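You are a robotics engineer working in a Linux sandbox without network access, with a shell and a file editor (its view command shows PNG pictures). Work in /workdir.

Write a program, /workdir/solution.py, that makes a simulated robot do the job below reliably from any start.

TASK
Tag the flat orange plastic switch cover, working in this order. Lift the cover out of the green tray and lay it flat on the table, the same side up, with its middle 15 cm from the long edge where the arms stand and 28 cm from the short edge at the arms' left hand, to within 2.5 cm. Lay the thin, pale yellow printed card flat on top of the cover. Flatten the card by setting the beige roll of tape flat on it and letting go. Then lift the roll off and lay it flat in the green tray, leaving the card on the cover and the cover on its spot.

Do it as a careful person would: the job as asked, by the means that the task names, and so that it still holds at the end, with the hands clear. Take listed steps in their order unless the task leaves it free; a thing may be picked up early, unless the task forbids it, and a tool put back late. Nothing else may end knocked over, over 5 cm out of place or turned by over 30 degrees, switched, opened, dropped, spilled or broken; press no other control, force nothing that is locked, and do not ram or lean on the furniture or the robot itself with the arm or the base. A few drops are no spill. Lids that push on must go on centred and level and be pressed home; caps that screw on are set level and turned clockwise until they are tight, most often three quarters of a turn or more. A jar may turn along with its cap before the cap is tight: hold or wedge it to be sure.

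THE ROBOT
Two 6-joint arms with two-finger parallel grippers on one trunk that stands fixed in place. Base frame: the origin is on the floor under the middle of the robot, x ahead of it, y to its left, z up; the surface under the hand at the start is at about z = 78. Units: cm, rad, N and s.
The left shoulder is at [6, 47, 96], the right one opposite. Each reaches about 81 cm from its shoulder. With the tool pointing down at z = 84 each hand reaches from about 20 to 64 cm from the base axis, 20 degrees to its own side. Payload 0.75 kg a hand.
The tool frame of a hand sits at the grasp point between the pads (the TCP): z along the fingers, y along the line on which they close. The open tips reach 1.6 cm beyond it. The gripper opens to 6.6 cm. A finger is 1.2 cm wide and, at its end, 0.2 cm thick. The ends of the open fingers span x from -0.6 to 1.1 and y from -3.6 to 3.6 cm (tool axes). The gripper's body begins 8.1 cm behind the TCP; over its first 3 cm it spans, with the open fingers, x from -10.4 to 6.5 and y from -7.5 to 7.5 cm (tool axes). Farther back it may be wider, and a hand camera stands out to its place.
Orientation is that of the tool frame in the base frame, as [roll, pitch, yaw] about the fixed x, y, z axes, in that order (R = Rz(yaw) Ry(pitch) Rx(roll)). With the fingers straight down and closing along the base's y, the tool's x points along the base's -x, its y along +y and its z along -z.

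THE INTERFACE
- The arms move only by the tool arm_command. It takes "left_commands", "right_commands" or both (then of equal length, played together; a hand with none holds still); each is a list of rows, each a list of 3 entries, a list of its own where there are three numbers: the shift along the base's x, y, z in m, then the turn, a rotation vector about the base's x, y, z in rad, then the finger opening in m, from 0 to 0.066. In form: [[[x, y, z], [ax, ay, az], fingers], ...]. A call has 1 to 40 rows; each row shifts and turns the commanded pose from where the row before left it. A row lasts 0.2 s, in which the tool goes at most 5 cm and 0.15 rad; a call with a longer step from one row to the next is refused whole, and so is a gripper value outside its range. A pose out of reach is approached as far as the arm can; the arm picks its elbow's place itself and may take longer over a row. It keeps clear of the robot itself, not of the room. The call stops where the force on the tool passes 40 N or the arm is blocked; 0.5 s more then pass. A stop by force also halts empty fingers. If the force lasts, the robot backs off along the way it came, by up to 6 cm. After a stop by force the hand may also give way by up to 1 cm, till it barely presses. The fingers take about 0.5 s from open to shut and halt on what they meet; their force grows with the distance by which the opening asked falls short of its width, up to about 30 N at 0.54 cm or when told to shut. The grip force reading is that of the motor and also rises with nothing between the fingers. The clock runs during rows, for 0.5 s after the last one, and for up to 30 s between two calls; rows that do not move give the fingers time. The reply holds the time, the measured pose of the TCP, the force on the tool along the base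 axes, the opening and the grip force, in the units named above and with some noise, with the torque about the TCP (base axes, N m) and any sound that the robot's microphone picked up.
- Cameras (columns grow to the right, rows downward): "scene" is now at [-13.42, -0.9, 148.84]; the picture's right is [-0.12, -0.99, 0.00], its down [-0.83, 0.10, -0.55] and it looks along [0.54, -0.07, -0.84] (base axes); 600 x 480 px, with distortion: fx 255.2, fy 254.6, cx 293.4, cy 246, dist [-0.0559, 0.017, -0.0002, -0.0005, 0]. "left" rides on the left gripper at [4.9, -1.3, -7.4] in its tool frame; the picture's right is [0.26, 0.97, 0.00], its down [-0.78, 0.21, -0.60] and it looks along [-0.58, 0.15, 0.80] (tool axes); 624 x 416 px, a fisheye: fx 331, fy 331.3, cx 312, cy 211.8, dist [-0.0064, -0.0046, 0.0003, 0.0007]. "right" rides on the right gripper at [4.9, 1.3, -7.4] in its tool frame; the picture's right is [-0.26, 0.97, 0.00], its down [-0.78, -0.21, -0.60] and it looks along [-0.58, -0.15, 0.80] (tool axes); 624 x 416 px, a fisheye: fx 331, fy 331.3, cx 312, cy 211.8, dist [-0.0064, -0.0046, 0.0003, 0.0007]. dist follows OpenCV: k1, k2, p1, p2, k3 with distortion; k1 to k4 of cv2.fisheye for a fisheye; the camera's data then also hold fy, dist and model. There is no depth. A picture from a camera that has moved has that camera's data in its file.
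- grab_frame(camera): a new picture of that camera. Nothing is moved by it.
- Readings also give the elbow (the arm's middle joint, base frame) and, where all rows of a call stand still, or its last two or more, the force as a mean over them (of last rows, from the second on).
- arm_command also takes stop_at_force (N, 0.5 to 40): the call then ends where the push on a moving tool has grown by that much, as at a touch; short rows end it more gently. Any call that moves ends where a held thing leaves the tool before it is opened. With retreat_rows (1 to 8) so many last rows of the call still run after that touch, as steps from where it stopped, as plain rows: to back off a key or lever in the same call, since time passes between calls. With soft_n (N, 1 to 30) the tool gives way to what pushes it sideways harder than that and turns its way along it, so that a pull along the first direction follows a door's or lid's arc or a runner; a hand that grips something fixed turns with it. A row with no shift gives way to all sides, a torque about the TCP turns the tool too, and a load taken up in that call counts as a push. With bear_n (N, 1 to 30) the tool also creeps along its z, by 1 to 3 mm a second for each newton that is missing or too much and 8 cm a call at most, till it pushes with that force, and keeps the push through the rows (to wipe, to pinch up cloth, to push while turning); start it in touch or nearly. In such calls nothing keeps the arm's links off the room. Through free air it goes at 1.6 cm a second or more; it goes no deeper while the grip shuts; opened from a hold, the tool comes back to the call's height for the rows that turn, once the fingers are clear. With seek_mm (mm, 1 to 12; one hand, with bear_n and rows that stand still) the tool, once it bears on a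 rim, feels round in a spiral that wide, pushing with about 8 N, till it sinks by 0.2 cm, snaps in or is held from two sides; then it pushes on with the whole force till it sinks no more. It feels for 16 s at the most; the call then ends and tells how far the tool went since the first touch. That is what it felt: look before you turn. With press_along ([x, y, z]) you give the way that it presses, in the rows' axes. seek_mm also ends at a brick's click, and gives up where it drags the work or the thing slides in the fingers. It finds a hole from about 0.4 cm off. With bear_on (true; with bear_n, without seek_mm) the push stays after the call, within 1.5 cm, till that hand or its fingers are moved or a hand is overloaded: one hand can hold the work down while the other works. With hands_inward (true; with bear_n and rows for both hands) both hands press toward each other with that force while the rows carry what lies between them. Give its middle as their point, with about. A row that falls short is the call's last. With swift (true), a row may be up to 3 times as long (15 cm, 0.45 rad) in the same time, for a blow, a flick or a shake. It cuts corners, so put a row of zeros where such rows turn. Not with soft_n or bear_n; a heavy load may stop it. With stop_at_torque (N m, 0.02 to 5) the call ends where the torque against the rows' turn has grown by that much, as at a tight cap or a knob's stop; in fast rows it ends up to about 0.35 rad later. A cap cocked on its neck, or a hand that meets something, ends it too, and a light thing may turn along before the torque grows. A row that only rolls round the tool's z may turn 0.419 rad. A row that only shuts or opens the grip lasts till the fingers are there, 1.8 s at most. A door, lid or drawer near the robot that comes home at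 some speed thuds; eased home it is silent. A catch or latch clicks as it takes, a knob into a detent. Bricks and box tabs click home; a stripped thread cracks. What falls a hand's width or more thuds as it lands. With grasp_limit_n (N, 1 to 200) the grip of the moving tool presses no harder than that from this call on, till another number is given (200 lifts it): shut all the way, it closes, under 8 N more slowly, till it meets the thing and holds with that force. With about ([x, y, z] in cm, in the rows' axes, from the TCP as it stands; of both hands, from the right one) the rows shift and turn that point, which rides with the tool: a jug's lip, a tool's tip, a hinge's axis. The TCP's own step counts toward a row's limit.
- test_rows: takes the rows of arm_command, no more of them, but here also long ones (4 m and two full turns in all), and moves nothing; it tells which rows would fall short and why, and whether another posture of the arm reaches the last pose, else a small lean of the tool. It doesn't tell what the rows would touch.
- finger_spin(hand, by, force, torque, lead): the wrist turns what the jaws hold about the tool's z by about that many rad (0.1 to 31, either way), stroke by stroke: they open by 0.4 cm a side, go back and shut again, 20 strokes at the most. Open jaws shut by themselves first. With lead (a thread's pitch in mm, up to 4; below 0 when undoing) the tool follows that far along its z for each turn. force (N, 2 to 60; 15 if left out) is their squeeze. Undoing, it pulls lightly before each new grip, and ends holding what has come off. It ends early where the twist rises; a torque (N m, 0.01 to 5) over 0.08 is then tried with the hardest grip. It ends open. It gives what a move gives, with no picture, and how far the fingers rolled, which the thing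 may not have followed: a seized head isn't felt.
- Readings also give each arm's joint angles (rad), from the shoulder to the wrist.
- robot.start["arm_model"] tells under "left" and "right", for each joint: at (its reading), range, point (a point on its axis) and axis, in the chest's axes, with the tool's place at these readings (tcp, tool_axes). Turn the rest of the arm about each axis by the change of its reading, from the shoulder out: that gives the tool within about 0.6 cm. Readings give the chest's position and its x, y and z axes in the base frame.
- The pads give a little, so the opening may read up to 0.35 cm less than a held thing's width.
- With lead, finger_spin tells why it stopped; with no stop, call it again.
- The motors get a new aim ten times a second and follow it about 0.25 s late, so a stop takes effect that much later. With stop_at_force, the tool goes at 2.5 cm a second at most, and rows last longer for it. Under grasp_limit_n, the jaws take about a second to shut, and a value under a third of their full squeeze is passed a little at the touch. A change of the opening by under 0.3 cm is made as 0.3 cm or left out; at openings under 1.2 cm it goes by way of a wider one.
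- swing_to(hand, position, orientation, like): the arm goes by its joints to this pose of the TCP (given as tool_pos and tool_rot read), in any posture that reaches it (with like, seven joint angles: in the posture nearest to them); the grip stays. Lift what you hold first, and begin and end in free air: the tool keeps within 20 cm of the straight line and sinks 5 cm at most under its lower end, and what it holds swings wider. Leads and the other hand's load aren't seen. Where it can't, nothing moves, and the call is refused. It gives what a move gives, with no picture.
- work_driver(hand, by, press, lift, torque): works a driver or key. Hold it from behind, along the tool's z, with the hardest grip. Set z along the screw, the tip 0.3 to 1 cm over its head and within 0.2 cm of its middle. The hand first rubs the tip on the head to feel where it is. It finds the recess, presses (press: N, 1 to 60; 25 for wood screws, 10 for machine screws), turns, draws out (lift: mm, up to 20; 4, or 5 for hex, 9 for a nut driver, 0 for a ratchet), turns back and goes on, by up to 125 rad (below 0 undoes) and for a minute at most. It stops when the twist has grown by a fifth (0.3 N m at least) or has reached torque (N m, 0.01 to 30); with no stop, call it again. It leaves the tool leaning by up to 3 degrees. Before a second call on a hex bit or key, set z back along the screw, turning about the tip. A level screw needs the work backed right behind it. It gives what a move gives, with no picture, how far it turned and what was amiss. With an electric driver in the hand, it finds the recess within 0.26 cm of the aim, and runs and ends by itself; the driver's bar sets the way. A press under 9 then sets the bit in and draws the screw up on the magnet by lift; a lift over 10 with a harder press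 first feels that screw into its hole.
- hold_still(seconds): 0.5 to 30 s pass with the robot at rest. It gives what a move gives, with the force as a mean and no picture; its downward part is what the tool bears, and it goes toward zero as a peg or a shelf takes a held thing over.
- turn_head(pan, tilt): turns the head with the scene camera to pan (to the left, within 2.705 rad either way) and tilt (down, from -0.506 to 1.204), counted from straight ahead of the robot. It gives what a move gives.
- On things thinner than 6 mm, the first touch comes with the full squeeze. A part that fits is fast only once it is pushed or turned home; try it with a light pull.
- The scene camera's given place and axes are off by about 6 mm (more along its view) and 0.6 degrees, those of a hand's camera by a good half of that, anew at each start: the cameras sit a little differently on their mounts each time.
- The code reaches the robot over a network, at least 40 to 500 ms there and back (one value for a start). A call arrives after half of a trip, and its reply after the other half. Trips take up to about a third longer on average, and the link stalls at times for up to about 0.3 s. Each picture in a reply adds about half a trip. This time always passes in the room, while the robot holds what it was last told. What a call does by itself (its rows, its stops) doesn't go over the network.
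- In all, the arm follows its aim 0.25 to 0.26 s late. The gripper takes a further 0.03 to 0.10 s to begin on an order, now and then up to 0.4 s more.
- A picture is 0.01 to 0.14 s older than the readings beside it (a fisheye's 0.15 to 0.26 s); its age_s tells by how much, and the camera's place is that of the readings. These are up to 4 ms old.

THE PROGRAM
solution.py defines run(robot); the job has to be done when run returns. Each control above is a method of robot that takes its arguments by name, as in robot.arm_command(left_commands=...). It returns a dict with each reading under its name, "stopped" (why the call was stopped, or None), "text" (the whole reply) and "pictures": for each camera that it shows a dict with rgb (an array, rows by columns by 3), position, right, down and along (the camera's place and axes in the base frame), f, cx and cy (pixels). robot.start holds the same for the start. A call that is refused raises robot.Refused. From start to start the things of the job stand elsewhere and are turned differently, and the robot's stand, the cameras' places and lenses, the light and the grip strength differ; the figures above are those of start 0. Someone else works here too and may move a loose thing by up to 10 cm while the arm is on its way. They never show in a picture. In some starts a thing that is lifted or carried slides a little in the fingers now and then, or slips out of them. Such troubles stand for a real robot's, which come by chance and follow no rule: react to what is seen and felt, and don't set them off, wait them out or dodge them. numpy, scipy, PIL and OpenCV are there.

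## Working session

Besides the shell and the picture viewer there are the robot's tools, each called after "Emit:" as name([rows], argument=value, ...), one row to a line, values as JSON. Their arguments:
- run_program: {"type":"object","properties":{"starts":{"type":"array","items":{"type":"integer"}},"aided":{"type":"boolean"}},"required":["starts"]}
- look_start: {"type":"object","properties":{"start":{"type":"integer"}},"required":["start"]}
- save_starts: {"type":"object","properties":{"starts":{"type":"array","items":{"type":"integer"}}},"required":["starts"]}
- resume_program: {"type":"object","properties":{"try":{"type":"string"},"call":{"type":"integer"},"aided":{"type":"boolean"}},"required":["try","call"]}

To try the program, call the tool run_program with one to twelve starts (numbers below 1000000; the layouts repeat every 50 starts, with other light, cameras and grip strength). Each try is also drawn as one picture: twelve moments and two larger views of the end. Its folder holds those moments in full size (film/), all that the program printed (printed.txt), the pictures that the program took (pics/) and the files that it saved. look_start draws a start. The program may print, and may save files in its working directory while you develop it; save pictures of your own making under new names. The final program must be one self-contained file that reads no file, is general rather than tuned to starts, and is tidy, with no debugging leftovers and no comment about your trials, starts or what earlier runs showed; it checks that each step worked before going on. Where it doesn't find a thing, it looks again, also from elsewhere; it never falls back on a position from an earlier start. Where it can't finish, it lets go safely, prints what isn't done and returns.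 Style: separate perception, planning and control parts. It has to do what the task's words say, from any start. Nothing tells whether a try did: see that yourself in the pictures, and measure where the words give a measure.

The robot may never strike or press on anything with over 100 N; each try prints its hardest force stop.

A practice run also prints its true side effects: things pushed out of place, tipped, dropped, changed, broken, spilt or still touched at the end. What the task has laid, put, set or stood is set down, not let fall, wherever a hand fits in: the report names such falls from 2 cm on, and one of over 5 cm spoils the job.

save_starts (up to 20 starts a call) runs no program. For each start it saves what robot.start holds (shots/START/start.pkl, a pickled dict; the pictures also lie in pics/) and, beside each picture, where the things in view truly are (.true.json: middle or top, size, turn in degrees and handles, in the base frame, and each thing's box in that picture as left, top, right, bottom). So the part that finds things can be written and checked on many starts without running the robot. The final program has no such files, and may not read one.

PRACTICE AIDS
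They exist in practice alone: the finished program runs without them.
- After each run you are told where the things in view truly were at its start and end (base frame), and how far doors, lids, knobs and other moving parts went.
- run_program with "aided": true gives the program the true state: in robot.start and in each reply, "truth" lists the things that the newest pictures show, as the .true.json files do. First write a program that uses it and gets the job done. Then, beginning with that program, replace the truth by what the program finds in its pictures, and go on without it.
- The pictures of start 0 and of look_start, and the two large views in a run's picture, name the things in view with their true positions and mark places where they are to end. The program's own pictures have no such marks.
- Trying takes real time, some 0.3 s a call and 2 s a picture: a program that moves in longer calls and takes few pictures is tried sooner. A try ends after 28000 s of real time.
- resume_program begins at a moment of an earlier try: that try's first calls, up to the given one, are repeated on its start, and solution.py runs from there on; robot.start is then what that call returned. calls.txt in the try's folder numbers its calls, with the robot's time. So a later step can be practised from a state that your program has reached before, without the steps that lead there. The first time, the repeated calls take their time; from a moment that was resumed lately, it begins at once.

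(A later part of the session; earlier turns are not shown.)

```bash
cd /workdir; cat src/00_head* src/10_view*
```

```text
"""Tag the switch cover: cover onto its spot, card onto the cover, flatten it with the roll, roll into the tray.

The file has four parts: geometry and the sizes of things, perception, planning, control.
Lengths are in cm and angles in rad, in the robot's base frame, unless a name says otherwise.
"""
from contextlib import suppress
from dataclasses import dataclass
from itertools import product

import cv2
import numpy as np
from scipy.ndimage import gaussian_filter1d, maximum_filter1d
from scipy.optimize import least_squares
from scipy.spatial.transform import Rotation

# ======================================================================================================
# Geometry and the sizes of things
# ======================================================================================================

UP = np.array([0.0, 0.0, 1.0])
TABLE_Z = 78.0
SPOT_FROM_NEAR_EDGE = 15.0
SPOT_FROM_LEFT_EDGE = 28.0
EDGE_ROUNDING = 0.2             # the table's edge lies this far beyond where its top's colour ends
LEANING_TILT = 0.16             # a thing that looks more tilted than this leans on something
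FULL_OPENING = 6.6
FINGER_X = (-0.07, 0.97)        # a fingertip's span along the tool's x
TIP = 1.6                       # how far the fingertips reach beyond the TCP


def turn(vector):
    return Rotation.from_rotvec(vector).as_matrix()


def turn_vector(axes):
    return Rotation.from_matrix(axes).as_rotvec()


def about_z(angle):
    c, s = np.cos(angle), np.sin(angle)
    return np.array([[c, -s, 0.0], [s, c, 0.0], [0.0, 0.0, 1.0]])


def about_y(angle):
    c, s = np.cos(angle), np.sin(angle)
    return np.array([[c, 0.0, s], [0.0, 1.0, 0.0], [-s, 0.0, c]])


def heading(angle):
    return np.array([np.cos(angle), np.sin(angle), 0.0])


def wrap(angle, period=2 * np.pi):
    return (angle + period / 2) % period - period / 2


def unit(vectors):
    return vectors / (np.linalg.norm(vectors, axis=-1, keepdims=True) + 1e-12)


def flat_distance(a, b):
    return float(np.hypot(a[0] - b[0], a[1] - b[1]))


def corner_distance(a, b):
    """Signed distance from a corner, given the signed distances from its two faces."""
    return np.hypot(np.maximum(a, 0.0), np.maximum(b, 0.0)) + np.minimum(np.maximum(a, b), 0.0)


def box_points(*spans):
    return np.array(list(product(*(np.linspace(low, high, 1 + int(np.ceil((high - low) / 2.6))) for low, high in spans))))


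@dataclass
class Pose:
    """A position and three axes (the columns of a rotation matrix)."""
    position: np.ndarray
    axes: np.ndarray

    @staticmethod
    def flat(x, y, z, yaw=0.0):
        return Pose(np.array([x, y, z], float), about_z(yaw))

    def __matmul__(self, other):
        return Pose(self.place(other.position), self.axes @ other.axes)

    def inverse(self):
        return Pose(-self.axes.T @ self.position, self.axes.T)

    def place(self, points):
        return np.asarray(points, float) @ self.axes.T + self.position

    def local(self, points):
        return (np.asarray(points, float) - self.position) @ self.axes

    def shifted(self, shift):
        return Pose(self.position + shift, self.axes)

    def raised(self, height):
        return self.shifted(height * UP)

    def toward(self, other, share):
        swing = turn_vector(other.axes @ self.axes.T)
        return Pose(self.position + share * (other.position - self.position), turn(share * swing) @ self.axes)

    @property
    def yaw(self):
        return float(np.arctan2(self.axes[1, 0] - self.axes[0, 1], self.axes[0, 0] + self.axes[1, 1]))

    @property
    def tilt(self):
        return float(np.arccos(np.clip(self.axes[2, 2], -1.0, 1.0)))

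    def levelled(self):
        return Pose.flat(*self.position, self.yaw)

    def levelling(self):
        """The smallest rotation that makes this pose's z axis vertical."""
        return turn(unit(np.cross(self.axes[:, 2], UP)) * self.tilt)


@dataclass(frozen=True)
class Shape:
    """A box or an upright cylinder, perhaps hollow above a floor; its frame sits in the middle of its underside."""
    name: str
    length: float
    width: float
    height: float
    round: bool = False
    hollow: object = None
    floor: float = 0.0

    def rim(self, z):
        if self.round:
            angles = np.linspace(0.0, 2 * np.pi, 40, endpoint=False)
            flat = np.c_[np.cos(angles), np.sin(angles)] * self.width / 2
        else:
            flat = np.array([[1, 1], [-1, 1], [-1, -1], [1, -1]]) * [self.length / 2, self.width / 2]
        return np.c_[flat, np.full(len(flat), z)]

    @property
    def corners(self):
        return np.vstack([self.rim(0.0), self.rim(self.height)]) if self.height else self.rim(0.0)

    @property
    def skeleton(self):
        """Points spread over the whole shape."""
        if self.round:
            return self.corners
        return box_points((-self.length / 2, self.length / 2), (-self.width / 2, self.width / 2), (0.0, self.height))

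    def side_distance(self, points):
        """Signed distance of points (in the shape's frame) from its footprint, seen from above."""
        flat = np.asarray(points, float)[..., :2]
        if self.round:
            return np.linalg.norm(flat, axis=-1) - self.width / 2
        return corner_distance(*np.moveaxis(np.abs(flat) - [self.length / 2, self.width / 2], -1, 0))

    def distance(self, points):
        """Signed distance of points (in the shape's frame) from its surface."""
        points = np.asarray(points, float)
        solid = corner_distance(self.side_distance(points), np.abs(points[..., 2] - self.height / 2) - self.height / 2)
        return np.maximum(solid, -self.hollow.distance(points - self.floor * UP)) if self.hollow else solid


COVER = Shape("cover", 11.0, 6.0, 1.8)
CARD = Shape("card", 12.7, 7.6, 0.0)
ROLL = Shape("roll", 11.0, 11.0, 4.8, round=True, hollow=Shape("bore", 7.6, 7.6, 40.0, round=True), floor=-10.0)
TRAY = Shape("tray", 26.0, 20.0, 6.0, hollow=Shape("well", 22.0, 16.0, 40.0), floor=0.8)
TABLE = Shape("table", 60.0, 100.0, 4.0)
CLUTTER = Shape("other things", 60.0, 40.0, 17.0)


@dataclass
class Scene:
    """The things' poses and the table's near left corner, whose x runs along the left edge and y off the table."""
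    corner: Pose
    poses: dict

    @property
    def table(self):
        return self.corner @ Pose.flat(TABLE.length / 2, -TABLE.width / 2, -TABLE.height)

    @property
    def spot(self):
        return self.corner.place([SPOT_FROM_NEAR_EDGE, -SPOT_FROM_LEFT_EDGE, 0.0])

    @property
    def clutter(self):
        """The part of the table beyond the tray, which is left to whatever else stands there."""
        tray_end = self.corner.local(self.poses[TRAY].place(TRAY.corners))[:, 1].min()
        return self.corner @ Pose.flat(TABLE.length / 2, tray_end - 4.0 - CLUTTER.width / 2, 0.0)

    def top(self, shape):
        return self.poses[shape].place([0.0, 0.0, shape.height])

    def lies_on(self, shape):
        """What a thing lies flat on; None if it leans."""
        pose = self.poses[shape]
        return None if pose.tilt > LEANING_TILT else self.support(shape, pose.position)[0]

    def overlaps(self, upper, lower):
        """Whether, seen from above, one thing reaches over another."""
        return lower.side_distance(self.poses[lower].local(self.poses[upper].place(upper.skeleton))).min() < -0.3

    def apart(self, one, other):
        return flat_distance(self.poses[one].position, self.poses[other].position)

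    def with_pose(self, shape, pose):
        return Scene(self.corner, {**self.poses, shape: pose})

    def shifted(self, shift):
        return Scene(self.corner.shifted(shift), {shape: pose.shifted(shift) for shape, pose in self.poses.items()})

    def support(self, shape, position):
        """What a thing with its middle at this position would lie on, and at which height."""
        def beside(other):
            return other.side_distance(self.poses[other].local(position)) if other in self.poses else np.inf

        if shape is not TRAY and beside(TRAY) < 0.0:
            return TRAY, TABLE_Z + TRAY.floor
        if shape in (CARD, ROLL) and beside(COVER) < shape.width / 2 - 2.0:
            return COVER, self.poses[COVER].position[2] + COVER.height
        return TABLE, TABLE_Z


# ======================================================================================================
# Perception
# ======================================================================================================

class View:
    """One picture together with its camera."""

    def __init__(self, picture, offset=0.0):
        self.rgb = np.asarray(picture["rgb"], np.float32)
        self.rows, self.columns = self.rgb.shape[:2]
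        axes = np.array([picture["right"], picture["down"], picture["along"]], float).T
        self.camera = Pose(np.asarray(picture["position"], float) + offset, turn(turn_vector(axes)))
        self.focal = float(picture["f"])
        self.matrix = np.array([[self.focal, 0, picture["cx"]],
                                [0, picture.get("fy", self.focal), picture["cy"]], [0, 0, 1]], float)
        self.dist = np.asarray(picture["dist"], float)
        self.fisheye = picture.get("model") == "fisheye"
        smooth = cv2.GaussianBlur(self.rgb, (0, 0), 0.8)
        self.logs = np.log(smooth + 8.0)
        brightest, dimmest = smooth.max(axis=2), smooth.min(axis=2)
        black = (brightest < 0.3 * np.percentile(brightest, 90)) & (brightest - dimmest < 0.25 * brightest + 3)
        self.hidden = cv2.morphologyEx(black.astype(np.uint8), cv2.MORPH_OPEN, np.ones((5, 5), np.uint8)) > 0

    def project(self, points):
        local = self.camera.local(points)
        sideways = np.hypot(local[..., 0], local[..., 1]) + 1e-9
        angle = np.minimum(np.arctan2(sideways, local[..., 2]), 1.4 if self.fisheye else 1.1)
        if self.fisheye:
            radius = angle * np.polyval([*self.dist[3::-1], 1.0], angle ** 2)
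        else:
            radius = np.tan(angle) * np.polyval([*self.dist[[4, 1, 0]], 1.0], np.tan(angle) ** 2)
        return local[..., :2] * (radius / sideways)[..., None] * np.diag(self.matrix)[:2] + self.matrix[:2, 2]

    def rays(self, pixels):
        undistort = cv2.fisheye.undistortPoints if self.fisheye else cv2.undistortPoints
        flat = undistort(np.array(pixels, float).reshape(-1, 1, 2), self.matrix, self.dist)[:, 0]
        return unit(np.c_[flat, np.ones(len(flat))]) @ self.camera.axes.T

    def on_plane(self, pixels, plane):
        """Where the pixels' rays meet the x-y plane of a pose, in that pose's frame."""
        origin, rays = plane.local(self.camera.position), self.rays(pixels) @ plane.axes
        reach = -origin[2] / np.where(rays[:, 2] * origin[2] < -1e-3, rays[:, 2], -1e-3 * np.sign(origin[2]))
        return origin + reach[:, None] * rays

    def inside(self, pixels, margin=0.0):
        return np.all((pixels >= margin) & (pixels <= np.array([self.columns, self.rows]) - 1 - margin), axis=-1)

    def hide(self, region, margin=0):
        self.hidden |= cv2.dilate(region.astype(np.uint8), np.ones((2 * margin + 1,) * 2, np.uint8)) > 0

    def shows(self, pixels):
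        """Which pixels (a two-dimensional array) are well inside the picture and well away from what's hidden."""
        hidden = cv2.dilate(self.hidden.astype(np.uint8), np.ones((9, 9), np.uint8))
        return self.inside(pixels, 5.0) & (self.sample(hidden, pixels) < 0.5)

    @staticmethod
    def sample(image, pixels):
        """Interpolated values of an image at a two-dimensional array of pixels."""
        pixels = np.asarray(pixels, np.float32)
        return cv2.remap(image.astype(np.float32), pixels[..., 0], pixels[..., 1], cv2.INTER_LINEAR,
                         borderMode=cv2.BORDER_REPLICATE)


def colour_masks(view, shape, focus):
    """Several ways to cut a thing out of a picture by its colour. The thing is looked for in focus (a pixel mask)."""
    red, green, blue = np.moveaxis(view.logs, 2, 0)
    warm = red - blue
    if shape is COVER:
        return [~view.hidden & (red - green > level) for level in (0.5, 0.3)]
    if shape is TRAY:
        return [green - np.maximum(red, blue) > 0.2]
    plain = ~view.hidden & (np.abs(red - green) < 0.25) & (np.abs(warm - 0.2) < 0.45)
    usual = float(np.median(warm[plain])) if plain.any() else 0.2
    if shape is ROLL:
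        beige = ~view.hidden & (red - green > -0.12) & (red - green < 0.4 * warm + 0.15)
        return [beige & (warm > usual + level) for level in (0.3, 0.42, 0.2)]

    possible = ~view.hidden & (warm < (0.9 if view.fisheye else usual + 0.38))

    def highest(values, drops):
        size = 5 if view.fisheye else 3
        values = possible * cv2.morphologyEx(values, cv2.MORPH_CLOSE, np.ones((size, size), np.uint8))
        top = np.sort(np.r_[np.zeros(900), values[focus]])[-900 if view.fisheye else -60]
        return [values > top - drop for drop in drops]

    pale = highest(green + 0.5 * np.clip(warm, 0.0, 0.4), (0.06, 0.12, 0.2, 0.3, 0.42))
    if not view.fisheye:
        return pale
    glaring = possible & (view.rgb[..., 1] > 250)
    yellow = [mask | glaring for mask in highest(green - blue, (0.06, 0.1, 0.15))]     # also in the hand's shadow
    return pale + highest(green + blue, (0.1, 0.2)) + yellow


def edge_shift(view, pixels, normals):
    """How far along its normal each pixel is from where the colour is halfway between both sides."""
    half = 3.0 if view.fisheye else 2.0
    steps = np.linspace(-half, half, 13)
    colours = view.sample(view.rgb, pixels[:, None] + steps[:, None] * normals[:, None])
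    change = colours[:, :1] - colours[:, -1:]
    share = ((colours - colours[:, -1:]) * change).sum(axis=2) / ((change ** 2).sum(axis=2) + 1e-6)
    share = np.clip(share, 0.0, 1.0)
    return (share[:, 1:] + share[:, :-1]).mean(axis=1) * half - half


def outward(pixels, stride):
    """Outward normals of a closed chain of pixels."""
    along = np.roll(pixels, -stride, axis=0) - np.roll(pixels, stride, axis=0)
    sense = np.sign(cv2.contourArea(pixels.astype(np.float32), oriented=True))
    return sense * unit(np.c_[along[:, 1], -along[:, 0]])


def border(view, contour):
    """Sub-pixel points of a contour, without those at the picture's edge or next to the robot."""
    pixels = contour[:, 0].astype(float)
    normals = outward(pixels, 3)
    pixels += 0.5 * normals
    beyond = pixels[:, None] + np.array([1.0, 2.5, 4.0])[:, None] * normals[:, None]
    keep = view.inside(pixels, 4.0) & (view.sample(view.hidden, beyond).max(axis=1) < 0.5)
    return (pixels + np.clip(edge_shift(view, pixels, normals), -1.2, 2.0)[:, None] * normals)[keep]


def cone(view, points):
    """The directions, in order, that outline a convex set of points as the camera sees it."""
    rays = unit(points - view.camera.position)
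    middle = unit(rays.mean(axis=0))
    across = unit(np.cross(middle, view.camera.axes[:, 1]))
    flat = np.c_[rays @ across, rays @ np.cross(middle, across)] / (1.0 + rays @ middle)[:, None]
< truncated lines 354-460 >
...s @ about_z(change[5]))

    def errors(change, softness):
        gaps = np.concatenate([cone_gap(view, pose_of(change).place(points), rays) for points, rays in outlines])
        return np.r_[np.sign(gaps) * softness * np.sqrt(np.log1p((gaps / softness) ** 2)), change / spread]

    change = np.zeros(6)
    for softness in (6.0, 2.0, 0.7):
        change = least_squares(errors, change, args=(softness,), x_scale=[1, 1, 1, 0.1, 0.1, 0.1],
                               max_nfev=15, ftol=1e-4).x
    return pose_of(change), float(np.linalg.norm((change / spread)[2:5]))


def agreement(view, outlines, pose):
    """The share of a pose's outlines that is in view, and the share of that which lies on their pixels."""
    visible, matched = [], []
    for points, pixels in outlines:
        predicted = outline_pixels(view, pose.place(points))
        visible.append(view.shows(predicted[None])[0])
        nearest = np.linalg.norm(predicted[:, None] - pixels[None], axis=2).min(axis=1, initial=np.inf)
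        matched.append(nearest[visible[-1]] < (2.5 if view.fisheye else 1.3))
    return float(np.mean(visible)), float(np.concatenate(matched).mean()) if np.any(visible) else 0.0


def bore_pixels(view, rim, reach):
    """Where the roll's bright top meets its bore, searched for so many pixels around the points of a rim."""
    pixels = outline_pixels(view, rim, 200)
    lines = pixels[:, None] + np.arange(-reach, reach, 0.5)[:, None] * outward(pixels, 2)[:, None]
    rises = gaussian_filter1d(view.sample(view.logs[..., 0], lines), 2.0, axis=1, order=1) * view.shows(lines)
    return lines[np.arange(len(lines)), rises.argmax(axis=1)][rises.max(axis=1) > 0.012]


def match(view, shape, pixels, guess, expected):
    """Fits a thing to its border pixels; seen from close by, the rim of the roll's bore is fitted as well."""
    outlines = [(shape.corners, pixels)]
    pose, oddness = fit_pose(view, outlines, guess, expected)
    if shape is ROLL and view.fisheye:
        rim = ROLL.hollow.rim(ROLL.height)
        for reach in (25.0, 8.0):
            outlines[1:] = [(rim, bore_pixels(view, pose.place(rim), reach))]
            pose, oddness = fit_pose(view, outlines, guess, expected)
    return Sighting(pose, *agreement(view, outlines, pose), oddness)


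def first_guesses(view, shape, contour, expected):
    """Rough poses from a blob's footprint; none if the blob has the wrong size."""
    plane = expected @ Pose.flat(0, 0, shape.height / 2)
    flat = view.on_plane(cv2.convexHull(contour)[:, 0], plane)[:, :2].astype(np.float32)
    middle, sides, degrees = cv2.minAreaRect(flat)
    if not (0.25 * shape.length * shape.width < sides[0] * sides[1] and max(sides) < 1.6 * shape.length + shape.height):
        return []
    yaws = [wrap(np.radians(degrees + 90 * k), np.pi) for k in (0, 1) if sides[k] > 0.75 * sides[1 - k]]
    return [expected @ Pose.flat(*middle, 0.0, yaw) for yaw in ([0.0] if shape.round else yaws)]


def find(view, shape, expected):
    """Looks for a thing around its expected pose; gives the best sighting or None."""
    drops = np.arange(0.0, 2.5 * expected.height, 1.4) if expected.sideways < 20.0 else []
    focus = silhouette(view, expected.pose.place(shape.corners)) if view.fisheye else ~view.hidden
    best = None
    for mask in colour_masks(view, shape, focus):
        mask = cv2.morphologyEx(mask.astype(np.uint8), cv2.MORPH_OPEN, np.ones((3, 3), np.uint8))
        contours = [c for c in cv2.findContours(mask, cv2.RETR_EXTERNAL, cv2.CHAIN_APPROX_NONE)[0] if len(c) > 20]
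        guesses = [guess for contour in contours for guess in first_guesses(view, shape, contour, expected.pose)
                   if np.linalg.norm(guess.position - expected.pose.position) < expected.sideways + shape.width / 2]
        for guess in guesses + [expected.pose.raised(-drop) for drop in drops]:
            borders = [border(view, contour) for contour in contours
                       if cone_gap(view, guess.place(shape.corners), view.rays(contour[::5])).min() < 2.0]
            pixels = np.vstack(borders + [np.zeros((0, 2))])
            if len(pixels) < 20:
                continue
            sighting = match(view, shape, pixels, guess, expected)
            near = np.hypot(*expected.pose.local(sighting.pose.position)[:2]) < expected.sideways
            if near and sighting.oddness < 4.0 and (best is None or sighting.merit > best.merit):
                best = sighting
        if best is not None and best.matched > 0.95 and best.oddness < 2.0:
            break
    enough = 0.6 if shape is ROLL and view.fisheye else 0.7       # the roll's rim is hard to tell from the card
    return best if best is not None and best.matched > enough and best.visible > 0.3 else None


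def find_edge(view, guess, half_length, reach):
    """The first straight change of colour met on the way out along guess's y, as a pose like guess; or None."""
    along, across = np.linspace(-half_length, half_length, 61), np.arange(-reach, reach, 0.1)
    strip = np.stack([*np.meshgrid(along, across, indexing="ij"), np.zeros((len(along), len(across)))], axis=-1)
    angles = np.radians(np.arange(-2.0, 2.1, 0.25))
    blur = 2.5
    strengths = []
    for angle in angles:
        pixels = view.project((guess @ Pose.flat(0, 0, 0, angle)).place(strip))
        seen = ~maximum_filter1d(~view.inside(pixels, 2.0) | (view.sample(view.hidden, pixels) > 0), 15, axis=1)
        slopes = gaussian_filter1d(view.sample(view.logs, pixels), blur, axis=1, order=1)
        changes = np.sort(np.where(seen, np.linalg.norm(slopes, axis=2) * blur * np.sqrt(2 * np.pi), np.inf), axis=0)
        count = seen.sum(axis=0)
        strengths.append(np.where(count >= 40, changes[count // 4, np.arange(len(across))], 0.0))
    strengths = np.array(strengths)
    threshold = max(0.06, 0.4 * strengths.max())
    if strengths.max() <= threshold:
        return None
    onset = np.argmax(strengths.max(axis=0) > threshold)
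    best = np.argmax(strengths[:, onset:onset + 25].max(axis=1))
    peak = np.argmax((strengths[best] > threshold) & (strengths[best] == maximum_filter1d(strengths[best], 5)))
    peak = min(peak, np.argmax(strengths[best] > 0.7 * threshold) + 7)
    return guess @ Pose.flat(0, 0, 0, angles[best]) @ Pose.flat(0.0, across[peak], 0.0)


def find_corner(view):
    """The table's near left corner in a picture from the head, or None."""
    near = find_edge(view, Pose.flat(36.0, -12.0, TABLE_Z, np.pi / 2), 32.0, 11.0)
    left = near and find_edge(view, Pose.flat(near.position[0] + 28.0, 32.0, TABLE_Z), 26.0, 22.0)
    if not left:
        return None
    back = near.local(left.position)[1] / (near.axes[:, 1] @ left.axes[:, 0])
    return Pose.flat(*left.place([-back, EDGE_ROUNDING, 0.0]), (left.yaw + near.yaw - np.pi / 2) / 2)


def find_anywhere(view, shape, corner, lids):
    """A thing's pose as if it lay on the table, level or else leaning; None if it's not there or under lids (a mask)."""
    middle = corner @ Pose.flat(25.0, -35.0, 0.0)
    level = find(view, shape, Expectation(middle, 50.0))
    if level is not None:
        covered = shape is COVER and np.any(lids & silhouette(view, level.pose.place(shape.corners)))
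        level = level if level.visible > (0.8 if covered else 0.4) else None
    if shape is not TRAY and (level is None or level.matched < 0.85):
        leaning = find(view, shape, Expectation(middle.raised(1.0), 50.0, 0.5, 0.3))
        if leaning and leaning.visible > 0.65 and leaning.matched > max(0.85, level.matched + 0.15 if level else 0.0):
            return leaning.pose if leaning.pose.tilt > LEANING_TILT else leaning.pose.levelled()
    return level and level.pose.levelled()


def find_covered(view, lids, earlier, card):
    """The cover's pose under lids (a pixel mask): near an earlier one, filling the orange and showing nowhere else."""
    near = silhouette(view, earlier.place(box_points((-15.0, 15.0), (-13.0, 13.0), (0.0, 0.0))))
    orange = near & colour_masks(view, COVER, near)[0]
    bare = np.argwhere(near & ~orange & ~lids)[::2]
    rays = view.rays(np.vstack([np.argwhere(orange), bare])[:, ::-1])
    sides = np.r_[np.ones(orange.sum()), -np.ones(len(bare))]
    slack = np.where(sides > 0, 0.0, 1.0)       # the cover's shaded foot doesn't look orange
    before = np.r_[earlier.position[:2], earlier.yaw]

    def errors(guess):
        corners = Pose.flat(*guess[:2], earlier.position[2], guess[2]).place(COVER.corners)
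        return np.r_[np.maximum(sides * cone_gap(view, corners, rays) - slack, 0.0), (guess - before) / [1.0, 1.0, 0.2]]

    fits = [least_squares(errors, start, loss="soft_l1", x_scale=[1, 1, 0.2], max_nfev=30)
            for start in (before, [*card.position[:2], earlier.yaw - 0.5], [*card.position[:2], earlier.yaw + 0.5])]
    best = min(fits, key=lambda fit: fit.cost)
    return Pose.flat(*best.x[:2], earlier.position[2], best.x[2]) if best.cost < 100.0 else None


def onto_support(view, scene, shape, pose):
    """Slides a level pose along the line of sight until the thing lies on what's under it."""
    ray = view.camera.position - pose.place([0.0, 0.0, shape.height / 2])
    _, height = scene.support(shape, pose.position + ray / ray[2] * (TABLE_Z + 1.0 - pose.position[2]))
    return pose if pose.tilt > LEANING_TILT else pose.shifted(ray / ray[2] * (height - pose.position[2]))


def hide_room(view, corner, tray=None):
    """Hides all but the table's left part; once the tray is known, that part ends just beyond it."""
    front, end = (-1.5, -85.0) if tray is None else (0.5, corner.local(tray.position)[1] - 13.0)
    view.hide(~silhouette(view, corner.place(box_points((front, TABLE.length), (end, 9.0), (0.0, 8.0)))))


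def hide_walls(view, tray):
    """Hides the green outside the tray's opening, since a thing in the tray may go on behind it."""
    opening = silhouette(view, tray.place(TRAY.hollow.rim(TRAY.height) * [0.97, 0.96, 1.0]))
    view.hide(colour_masks(view, TRAY, opening)[0] & ~opening & silhouette(view, tray.place(1.1 * TRAY.corners)))


def read_scene(picture, earlier):
    """The scene in a picture from the head, or None. An earlier scene helps with what's covered up."""
    view = View(picture)
    corner = find_corner(view)
    if corner is None:
        return None
    hide_room(view, corner)
    seen, lids = {}, np.zeros_like(view.hidden)
    for shape in (TRAY, ROLL, CARD, COVER):
        pose = find_anywhere(view, shape, corner, lids)
        if earlier is not None:
            before = corner @ earlier.corner.inverse() @ earlier.poses[shape]
            if shape is CARD and flat_distance(before.position, seen[ROLL].position) < 9.0:
                pose = pose if pose and flat_distance(pose.position, before.position) < 12.0 else before
            elif shape is COVER and pose is None:
                pose = find_covered(view, lids, before, seen[CARD])
        if pose is None:
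            return None
        if shape is TRAY:
            hide_room(view, corner, pose)
            hide_walls(view, pose)
        else:
            lids |= silhouette(view, pose.place(shape.corners))
            view.hide(lids)
        seen[shape] = pose
    scene = Scene(corner, {})
    for shape in (TRAY, COVER, CARD, ROLL):
        scene.poses[shape] = onto_support(view, scene, shape, seen[shape])
    return scene


def shows_card(view, pose):
    """Whether the part of the picture where a card in this pose would be is mostly pale yellow."""
    red, green, blue = np.moveaxis(view.logs, 2, 0)
    region = silhouette(view, pose.place(CARD.corners))
    near = cv2.dilate(region.astype(np.uint8), np.ones((31, 31), np.uint8)) > 0
    around = (cv2.dilate(near.astype(np.uint8), np.ones((61, 61), np.uint8)) > 0) & ~near & ~view.hidden
    pale = (green > np.percentile(green[around], 60) + 0.1) & (green - blue > 0.15) & (np.abs(red - green) < 0.2)
    return np.sum(pale & near & ~view.hidden) > 0.25 * np.sum(region & ~view.hidden)


@dataclass
class Bias:
    """How a hand truly lies compared with its readings: leaning about the TCP, and a little higher."""
    lean: np.ndarray
    rise: float

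    def true(self, reading):
        return Pose(reading.position + self.rise * UP, self.lean @ reading.axes)

    def reading(self, pose):
        return Pose(pose.position - self.rise * UP, self.lean.T @ pose.axes)

    def apparent(self, reading, pose):
        """Where the camera of a hand with this reading shows what truly has the given pose."""
        return reading @ self.true(reading).inverse() @ pose


@dataclass
class Doubt:
    """How far a thing may show from where it's expected: sideways, in height and in tilt."""
    sideways: float
    height: float
    tilt: float


FIRST_LOOK = Doubt(3.5, 0.5, 0.08)
FIRST_LOOK_WRIST_UP = Doubt(7.0, 1.0, 0.08)
SECOND_LOOK_WRIST_UP = Doubt(2.5, 0.5, 0.04)
LATER_LOOK = Doubt(1.2, 0.2, 0.02)
IN_HAND = Doubt(4.0, 1.2, 0.15)
FROM_HEAD = Doubt(12.0, 0.01, 0.001)


def inspect(view, shape, expected, doubt, pivot=None, visible=0.0):
    """A thing's pose, turned as little from the expected one as its looks allow; None unless enough is visible."""
    sighting = find(view, shape, Expectation(expected, doubt.sideways, doubt.height, doubt.tilt, pivot))
    if sighting is None or sighting.visible < visible:
        return None
    turned = (expected.inverse() @ sighting.pose).yaw
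    return sighting.pose @ Pose.flat(0, 0, 0, (0.0 if shape.round else wrap(turned, np.pi)) - turned)


def locate_level(view, reading, bias, shape, pose, doubt):
    """Sees a thing that lies level at a known height, from a hand. Gives its pose and the hand's bias, or None.

    What looks a little tilted or too high is put down to the hand, and so is a small turn at a first look.
    """
    seen = inspect(view, shape, bias.apparent(reading, pose), doubt, reading.position)
    if seen is None or seen.tilt > LEANING_TILT:
        return None
    lean = Pose(reading.position, bias.lean @ seen.axes).levelling() @ bias.lean
    turned = 0.0 if shape.round else wrap(Pose(reading.position, lean @ seen.axes).yaw - pose.yaw)
    if doubt is not LATER_LOOK and abs(turned) < 0.17:
        lean, turned = about_z(-turned) @ lean, 0.0
    x, y, z = reading.position + lean @ (seen.position - reading.position)
    if abs(turned) > 0.5:
        return None
    return Pose.flat(x, y, pose.position[2], pose.yaw + turned), Bias(lean, pose.position[2] - z)


def locate_leaning(view, reading, bias, shape, pose, doubt, floor):
    """Sees a thing that leans with its lowest point on a floor. Gives its pose and the hand's bias, or None."""
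    seen = inspect(view, shape, bias.apparent(reading, pose), Doubt(doubt.sideways + 1.0, 1.5, 0.35))
    if seen is None or seen.tilt < LEANING_TILT / 2:
        return None
    seen = bias.true(reading) @ reading.inverse() @ seen
    sink = np.clip(seen.place(shape.corners)[:, 2].min() - floor, -1.5, 1.5)
    return seen.raised(-sink), Bias(bias.lean, bias.rise - sink)
```

```bash
cd /workdir; sed -n 120,240p src/10_view.py
```

```text
def cone(view, points):
    """The directions, in order, that outline a convex set of points as the camera sees it."""
    rays = unit(points - view.camera.position)
    middle = unit(rays.mean(axis=0))
    across = unit(np.cross(middle, view.camera.axes[:, 1]))
    flat = np.c_[rays @ across, rays @ np.cross(middle, across)] / (1.0 + rays @ middle)[:, None]
    depth = np.maximum(rays @ middle, 0.05)
    order = cv2.convexHull((flat * ((1.0 + depth) / depth)[:, None] * 1000).astype(np.float32), returnPoints=False)
    return rays[order[:, 0]]


def cone_gap(view, points, rays):
    """By how many pixels the rays pass outside (+) or inside (-) the outline of a convex set of points."""
    outline = cone(view, points)
    return view.focal * (rays @ unit(np.cross(np.roll(outline, -1, axis=0), outline)).T).max(axis=1)


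def outline_pixels(view, points, count=120):
    """Evenly spaced pixels on the outline of a convex set of points."""
    outline = cone(view, points)
    outline = np.vstack([outline, outline[:1]])
    run = np.r_[0.0, np.cumsum(np.linalg.norm(np.diff(outline, axis=0), axis=1))]
    stations = np.linspace(0.0, run[-1], count, endpoint=False)
    return view.project(view.camera.position + np.column_stack([np.interp(stations, run, c) for c in outline.T]))


def finger_corners(opening, side, back=-2.0):
    """Corners of one wedge-shaped finger (side is +1 or -1) in the tool frame, from its tip to z = back."""
    share = (TIP - back) / 3.6
    tip = [[x, side * opening / 2, TIP] for x in FINGER_X]
    root = [[x + share * dx, side * (opening / 2 + share * dy), back]
            for x, dx in zip(FINGER_X, (-1.22, 0.58)) for dy in (0.32, 2.07)]
    return np.array(tip + root)


def silhouette(view, points):
    """The pixels that a convex set of points covers."""
    outline = np.round(outline_pixels(view, points)).astype(np.int32)
    return cv2.fillPoly(np.zeros(view.hidden.shape, np.uint8), [outline], 1) > 0


def hide_fingers(view, tool, opening):
    for side in (-1, 1):
        view.hide(silhouette(view, tool.place(finger_corners(opening, side, back=-4.5))))


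def camera_offset(view, tool, opening):
    """How far a hand's camera sits from its given place (tool axes), judged by the open fingertips; or None."""
    fingers = [tool.place(finger_corners(opening, side)) for side in (-1, 1)]
    value = view.logs.max(axis=2)

    def tip_outlines(offset):
        for corners in fingers:
            corners = corners - tool.axes @ offset
            pixels = outline_pixels(view, corners, 160)
            near = np.linalg.norm(pixels - view.project(corners[:2].mean(axis=0)), axis=1) < 55
            yield corners, pixels[near], outward(pixels, 1)[near]

    def contrast(pixels, normals, depth):
        return np.clip(view.sample(value, pixels + depth * normals) - view.sample(value, pixels - depth * normals),
                       -0.5, 0.5)

    shifts = np.array(list(product(np.arange(-44.0, 45.0, 2.0), repeat=2)))
    edges = []
    for _, pixels, normals in tip_outlines(np.zeros(3)):
        scores = sum(contrast(pixels + shifts[:, None], normals, depth).mean(axis=1) for depth in (2.5, 5.0))
        edges.append(pixels + shifts[np.argmax(scores)])
    offset = np.zeros(3)
    for _ in range(4):
        rays = [view.rays(edge) for edge in edges]
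        offset = least_squares(lambda o: np.concatenate([cone_gap(view, corners - tool.axes @ o, r)
                                                         for corners, r in zip(fingers, rays)] + [o / 0.3]),
                               offset, loss="soft_l1", x_scale=0.1).x
        outlines = list(tip_outlines(offset))
        edges = [p + edge_shift(view, p, n)[:, None] * n for _, p, n in outlines]
    agreed = [np.mean((np.abs(edge_shift(view, p, n)) < 1.0) & (contrast(p[None], n, 2.5)[0] > 0.2))
              for _, p, n in outlines]
    return offset if min(agreed) > 0.7 else None


@dataclass
class Sighting:
    """A thing's fitted pose, the share of its outline in view, how much of that matched, and how odd the pose is."""
    pose: Pose
    visible: float
    matched: float
    oddness: float

    @property
    def merit(self):
        return self.visible * self.matched ** 3 - 0.02 * self.oddness ** 2


@dataclass
class Expectation:
    """Where a thing should show, and by how much it may be off: sideways, in height, and in tilt about a pivot."""
    pose: Pose
    sideways: float
    height: float = 0.01
    tilt: float = 0.001
    pivot: np.ndarray = None


def fit_pose(view, outlines, start, expected):
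    """The pose near start whose outlines (points, pixels) pass through their pixels, and its oddness in deviations."""
    outlines = [(points, view.rays(pixels[::1 + len(pixels) // 150])) for points, pixels in outlines if len(pixels)]
    pivot = start.position if expected.pivot is None else expected.pivot
    spread = np.array([10.0, 10.0, expected.height, expected.tilt, expected.tilt, 1.0])

    def pose_of(change):
        lean = turn(start.axes @ [change[3], change[4], 0.0])
        return Pose(pivot + lean @ (start.position + start.axes @ change[:3] - pivot),
                    lean @ start.axes @ about_z(change[5]))

    def errors(change, softness):
        gaps = np.concatenate([cone_gap(view, pose_of(change).place(points), rays) for points, rays in outlines])
        return np.r_[np.sign(gaps) * softness * np.sqrt(np.log1p((gaps / softness) ** 2)), change / spread]

    change = np.zeros(6)
```

```bash
cd /workdir; cat src/20_kin.py src/25_plan.py
```

```text
# ======================================================================================================
# Planning
# ======================================================================================================

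class Kinematics:
    """An arm with a base turn, shoulder, elbow and a three-joint wrist, built from the robot's own model."""

    def __init__(self, start, side):
        model = start["arm_model"][side]
        points = np.array(model["point"], float)
        self.shoulder = points[1] + start["chest position"]
        self.signs = np.array([1.0, 0, 0, 1, 0, 1]) * (np.sign(model["axis"][0][2]) - 1) + 1
        self.upper = np.linalg.norm(points[3] - points[1])
        self.fore = np.linalg.norm(points[5] - points[3])
        self.hand = np.linalg.norm(model["tcp"] - points[5])
        self.crank = np.arccos((points[3] - points[1])[2] / self.upper) - model["at"][1]
        self.limits = np.delete(np.array(model["range"], float), 2, axis=0)

    def chain(self, joints):
        """Elbow, wrist and tool pose."""
        q = joints * self.signs
        elbow = self.shoulder + self.upper * (about_z(q[0]) @ about_y(q[1] + self.crank))[:, 2]
        forearm = about_z(q[0]) @ about_y(q[1] + q[2])
        wrist = elbow + self.fore * forearm[:, 2]
        axes = forearm @ about_z(q[3]) @ about_y(q[4]) @ about_z(q[5])
        return elbow, wrist, Pose(wrist + self.hand * axes[:, 2], axes)

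    def forward(self, joints):
        return self.chain(joints)[2]

    def posture(self, pose, wrist):
        """The joint angles that give a tool pose with the elbow up and the wrist bent down (+1) or up (-1); or None."""
        reach = pose.position - self.hand * pose.axes[:, 2] - self.shoulder
        distance = np.linalg.norm(reach)
        cosine = (distance ** 2 - self.upper ** 2 - self.fore ** 2) / (2 * self.upper * self.fore)
        if abs(cosine) > 1.0:
            return None
        bend, base = np.arccos(cosine), np.arctan2(reach[1], reach[0])
        lean = np.arccos(reach[2] / distance) - np.arctan2(self.fore * np.sin(bend), self.upper + self.fore * cosine)
        m = wrist * (about_z(base) @ about_y(lean + bend)).T @ pose.axes
        joints = self.signs * [base, lean - self.crank, bend + self.crank, np.arctan2(m[1, 2], m[0, 2]),
                               wrist * np.arccos(np.clip(wrist * m[2, 2], -1, 1)), np.arctan2(m[2, 1], -m[2, 0])]
        return joints if np.all((joints > self.limits[:, 0]) & (joints < self.limits[:, 1])) else None

    def room(self, joints):
        """How far the joints are from their ends, from a stretched elbow and from a straight wrist (weighted rad)."""
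        ends = np.minimum(joints - self.limits[:, 0], self.limits[:, 1] - joints) * [1, 1, 1, 0.3, 0.5, 0.3]
        return min(ends.min(), 0.5 * (joints[2] - 0.7), 0.5 * (abs(joints[4]) - 0.2))


def tool_axes(azimuth, tilt, roll=0.0):
    """A tool that points down, leans by tilt with its tips toward azimuth, and is rolled about its own axis.

    With no roll the fingers close level and the hand's camera is on the lower side.
    """
    return about_z(azimuth) @ about_y(np.pi - tilt) @ about_z(roll)


def at_finger(point, axes, back=0.0):
    """The tool pose that puts the spot between the fingers, so far back from their tips, at a point."""
    return Pose(np.asarray(point, float) - axes @ [np.mean(FINGER_X), 0.0, TIP - back], axes)


def at_height(pose, z):
    return pose.raised(z - pose.position[2])


def viewpoint(axes, point, distance=10.0):
    """The tool pose from which the hand's camera has a good view of a point."""
    return Pose(point - axes @ [-2.5, 0.0, distance], axes)


HAND_PARTS = (box_points((-2.5, 2.5), (-7.5, 7.5), (-9.5, -7.5)),       # the fingers' rail
              box_points((-10.8, -6.0), (-2.3, 2.3), (-13.5, -9.8)),    # the bracket
              box_points((3.5, 6.5), (-2.6, 2.6), (-9.5, -7.0)),        # the camera
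              box_points((-2.6, 2.6), (-2.6, 2.6), (-22.0, -11.0)))     # the motor and the wrist
HAND_BODY = np.vstack(HAND_PARTS)
WRIST_DOWN, WRIST_UP = 1, -1
CARD_OVERLAP = 1.7              # how far the fingers reach onto the card
CARD_INSIDE = 1.3               # how far the card's middle stays inside the table's edge, at the least
CARD_RELEASE = 1.8              # how high over the cover the card's near edge is when the fingers open
LEVERED = 0.6                   # how far the card has levered the fingers apart by then
RUN_UP = 1.2                    # how far from the card's edge a nudge begins
CARD_OVERHANG = 3.9             # how far the card should stand out over that edge
CAMERA_X = 4.9                  # a hand's camera sees what lies below this along the tool's x


def hand_points(opening):
    """Points on the hand (tool frame), and the gap that each needs, which grows away from the fingertips."""
    fingers = [finger_corners(opening, side, back)[2:] for side in (-1, 1) for back in (0.4, -0.8, -2.0, -4.0)]
    tips = [finger_corners(opening, side)[:2] for side in (-1, 1)]
    points = np.vstack(tips + fingers + [HAND_BODY])
    return points, 0.1 + 0.08 * np.minimum(np.hypot(points[:, 0], points[:, 2] - TIP), 15.0)


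class Surroundings:
    """What a hand and its load have to keep clear of. Things that aren't being worked on get a wider berth."""

    def __init__(self, scene, without=(), close=()):
        self.things = [(shape, pose, 0.0 if shape in close or shape is TRAY else 0.7)
                       for shape, pose in scene.poses.items() if shape not in without]
        self.things += [(CLUTTER, scene.clutter, 0.0)] if TRAY in scene.poses else []
        self.table = scene.table

    def from_things(self, points):
        gaps = [shape.distance(pose.local(points)) - berth for shape, pose, berth in self.things]
        return np.min(gaps + [np.full(len(points), 99.0)], axis=0)

    def from_all(self, points):
        return np.minimum(self.from_things(points), TABLE.distance(self.table.local(points)))


@dataclass
class Choice:
    """One way to do something, with its cost."""
    cost: float
    pose: Pose = None
    then: object = None


def cheapest(choices):
    return min(choices, key=lambda choice: choice.cost, default=Choice(np.inf))


class ArmPlanner:
    """Judges tool poses and finds paths for one arm. All poses are true ones; the bias turns them into readings."""

    def __init__(self, start, side):
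        self.side = side
        self.model = Kinematics(start, side)
        self.bias = Bias(np.eye(3), 0.0)
        self.shunned = []       # tool axes with which a step has just failed
        self.hands = {}

    def posture(self, pose, wrist=WRIST_DOWN):
        return self.model.posture(self.bias.reading(pose), wrist)

    def gaps(self, pose, opening, around):
        if opening not in self.hands:
            self.hands[opening] = hand_points(opening)
        points, needed = self.hands[opening]
        return around.from_all(pose.place(points)) - needed

    def cost(self, pose, opening, around, wrist=WRIST_DOWN):
        """How awkward a tool pose is; infinite where it's out of reach or the hand would touch something."""
        joints = self.posture(pose, wrist)
        if joints is None or self.model.room(joints) < 0.0:
            return np.inf
        gaps = self.gaps(pose, opening, around)
        if gaps.min() < 0.0:
            return np.inf
        return (5.0 * np.exp(-self.model.room(joints) / 0.06) + 3.0 * np.exp(-gaps[12:].min() / 0.6)
                + 2.0 * np.exp(-gaps[-len(HAND_BODY):].min() / 1.2) + 0.1 * abs(joints[5]) + 0.1 * abs(joints[3])
                + sum(1.0 for axes in self.shunned if np.trace(axes.T @ pose.axes) > 1.0 + 2.0 * np.cos(0.25)))

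    def working_cost(self, pose, opening, around):
        """The cost of a pose at which a thing is lifted or set down, which also takes room above it."""
        above = self.posture(pose.raised(6.0))
        if above is None or self.model.room(above) < 0.0:
            return np.inf
        return self.cost(pose, opening, around) + 3.0 * np.exp(-self.model.room(above) / 0.04)

    def swing(self, start, goal, opening, around):
        """A path of joint angles between two postures, arched as far as needed to keep the hand clear."""
        shares = np.linspace(0.0, 1.0, 21)[:, None]
        best, best_gap = None, -np.inf
        for arch in (0.0, 0.08, 0.16, 0.25, 0.35, 0.5):
            path = start + shares * (goal - start)
            path[:, 1] -= arch * np.minimum(1.0, 5.0 * np.minimum(shares, 1.0 - shares))[:, 0]
            gaps = [self.gaps(self.bias.true(self.model.forward(joints)), opening, around).min() for joints in path]
            gap = min(gaps[1:-1]) - min(gaps[0] - 0.3, gaps[-1] - 0.3, 3.0)
            if gap > best_gap:
                best, best_gap = path, gap
            if gap >= 0.0:
                break
        return best

    def carry(self, start, goal, load, around, clearance, wrist=WRIST_DOWN):
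        """Tool poses from above start to above goal that keep the hand and its load (points) low but clear; or None."""
        count = 2 + int(max(flat_distance(start.position, goal.position) / 2.0,
                            np.linalg.norm(turn_vector(goal.axes @ start.axes.T)) / 0.1))
        poses = [start.toward(goal, share) for share in np.linspace(0.0, 1.0, count)]
        levels = np.arange(goal.position[2], TABLE_Z + 26.0, 0.5)

        def clear(pose, gap):
            return around.from_all(pose.place(load)).min() > gap and self.gaps(pose, 3.0, around).min() > 0.5 * gap

        for gap in (clearance, 0.5 * clearance):
            heights = [next((z for z in levels if clear(at_height(pose, z), gap)), levels[-1]) for pose in poses]
            path = [at_height(pose, z) for pose, z in zip(poses, maximum_filter1d(heights, 3))]
            postures = [self.posture(pose, wrist) for pose in path]
            if all(joints is not None for joints in postures) and np.abs(np.diff(postures, axis=0)).max() < 0.7:
                return path
        return None

    def descent(self, pose, load, around):
        """How far the hand can sink until it or its load (points) is about to touch something."""
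        for depth in np.arange(0.0, 30.0, 0.5):
            lower = pose.raised(-depth - 0.5)
            if around.from_all(lower.place(load)).min() < 0.8 or self.gaps(lower, 3.0, around).min() < 0.2:
                return depth
        return 0.0


def grips(shape):
    """Ways to hold the cover (across its width) or the roll (by its wall): cost and tool pose in the thing's frame."""
    for tilt, roll in product(np.radians([0, 10, 20, 28, 35, 42]), (0.0, np.pi)):
        axes, cost = tool_axes(0.0, tilt, roll), 6.0 * tilt ** 3
        if shape is COVER:
            yield Choice(cost, at_finger([0.0, 0.0, 1.15], axes, back=0.7))
        else:
            for side, shallower in product((-1, 1), (0.0, 0.9) if tilt > 0.4 else (0.0,)):
                wall = side * (ROLL.width + ROLL.hollow.width) / 4
                yield Choice(cost + 2.0 * shallower, at_finger([0.0, wall, ROLL.height - 2.0 + shallower], axes, TIP))


def grip_opening(shape):
    return FULL_OPENING if shape is COVER else 4.4


def same_poses(shape, pose):
    """The poses in which a thing looks as it does in the given one."""
    return [pose @ Pose.flat(0, 0, 0, yaw) for yaw in np.arange(0.0, 2 * np.pi, np.pi / (12 if shape.round else 1))]


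def pick_choices(planner, scene, shape, grip):
    around = Surroundings(scene, without=[COVER] if shape is COVER else [CARD], close=[shape, COVER])
    opening = grip_opening(shape)
    for pose in same_poses(shape, scene.poses[shape]):
        tool = pose @ grip
        if planner.posture(viewpoint(tool.axes, scene.top(shape))) is not None:
            yield Choice(planner.working_cost(tool, opening, around), pose)


def place_choices(planner, scene, shape, grip, position, yaw=None):
    """The poses in which a thing held by a grip can be set down at a position; a given yaw is preferred."""
    support = scene.support(shape, position)[0]
    around = Surroundings(scene, without=[shape, CARD] if support is COVER else [shape], close=[support])
    for turned, along in product(np.arange(0.0, 2 * np.pi, np.pi / 12), (0.0, 2.5) if support is TRAY else (0.0,)):
        pose = Pose.flat(*position + along * scene.poses[TRAY].axes[:, 0], turned)
        gap = around.from_things(pose.place(shape.skeleton) + 0.3 * UP).min() if support is TABLE else 9.0
        if gap > 0.3:
            yield Choice(planner.working_cost(pose @ grip, grip_opening(shape), around) + 3.0 * np.exp(-gap)
                         + 0.6 * along + (0.0 if yaw is None else 1.5 * np.sin(turned - yaw) ** 2), pose)


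@dataclass
class Leg:
    """One arm takes a thing by a grip and sets it down at a position."""
    side: str
    grip: Pose
    pick: Pose
    place: Pose


def plan_leg(planner, scene, shape, position, yaw=None):
    """The cheapest way for one arm to bring a thing to a position."""
    best = Choice(np.inf)
    for grip in sorted(grips(shape), key=lambda choice: choice.cost):
        if grip.cost >= best.cost:
            break
        picks = [c for c in pick_choices(planner, scene, shape, grip.pose) if c.cost < np.inf]
        places = picks and [c for c in place_choices(planner, scene, shape, grip.pose, position, yaw) if c.cost < np.inf]
        for pick, place in product(picks, places):
            turned = wrap(place.pose.yaw - pick.pose.yaw)
            cost = grip.cost + pick.cost + place.cost + 0.3 * abs(turned)
            if cost < best.cost and abs(turned) < 2.0:
                wrists = [planner.posture(choice.pose @ grip.pose)[3:] for choice in (pick, place)]
                if np.abs(wrists[1] - wrists[0]).max() < 2.8:
                    best = Choice(cost, then=Leg(planner.side, grip.pose, pick.pose, place.pose))
    return best


def landing(planner, around, shape, held, leg, position):
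    """The tool pose that sets a held thing down at a position, as level as the arm can."""
    place = Pose(position, leg.place.axes)
    for share in (0.0, 0.5, 1.0):
        axes = (place @ held.inverse()).toward(place @ leg.grip, share).axes
        tool = Pose(position - axes @ held.position, axes)
        tool = tool.raised(position[2] - (tool @ held).place(shape.corners)[:, 2].min())
        if planner.cost(tool, grip_opening(shape), around) < np.inf:
            break
    return tool


def plan_transfer(planners, scene, shape, position, yaw=None):
    """The first leg of the cheapest way to bring a thing to a position, if need be by way of the other arm."""
    best = cheapest(plan_leg(planner, scene, shape, position, yaw) for planner in planners)
    relay_cost = 7.0
    giver, taker = sorted(planners, key=lambda p: flat_distance(p.model.shoulder, scene.poses[shape].position))
    for inward, y in product((8.0, 15.0), (0.0, -5.0, 5.0, -10.0, 10.0)):
        relay = np.array([scene.corner.position[0] + inward, y, TABLE_Z])
        if best.cost < relay_cost + 2.0 or scene.support(shape, relay)[0] is not TABLE:
            continue
        first = plan_leg(giver, scene, shape, relay)
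        if first.cost + relay_cost < best.cost:
            later = scene.with_pose(shape, first.then.place)
            cost = first.cost + relay_cost + plan_leg(taker, later, shape, position, yaw).cost
            best = min(best, Choice(cost, then=first.then), key=lambda choice: choice.cost)
    return best.then
```

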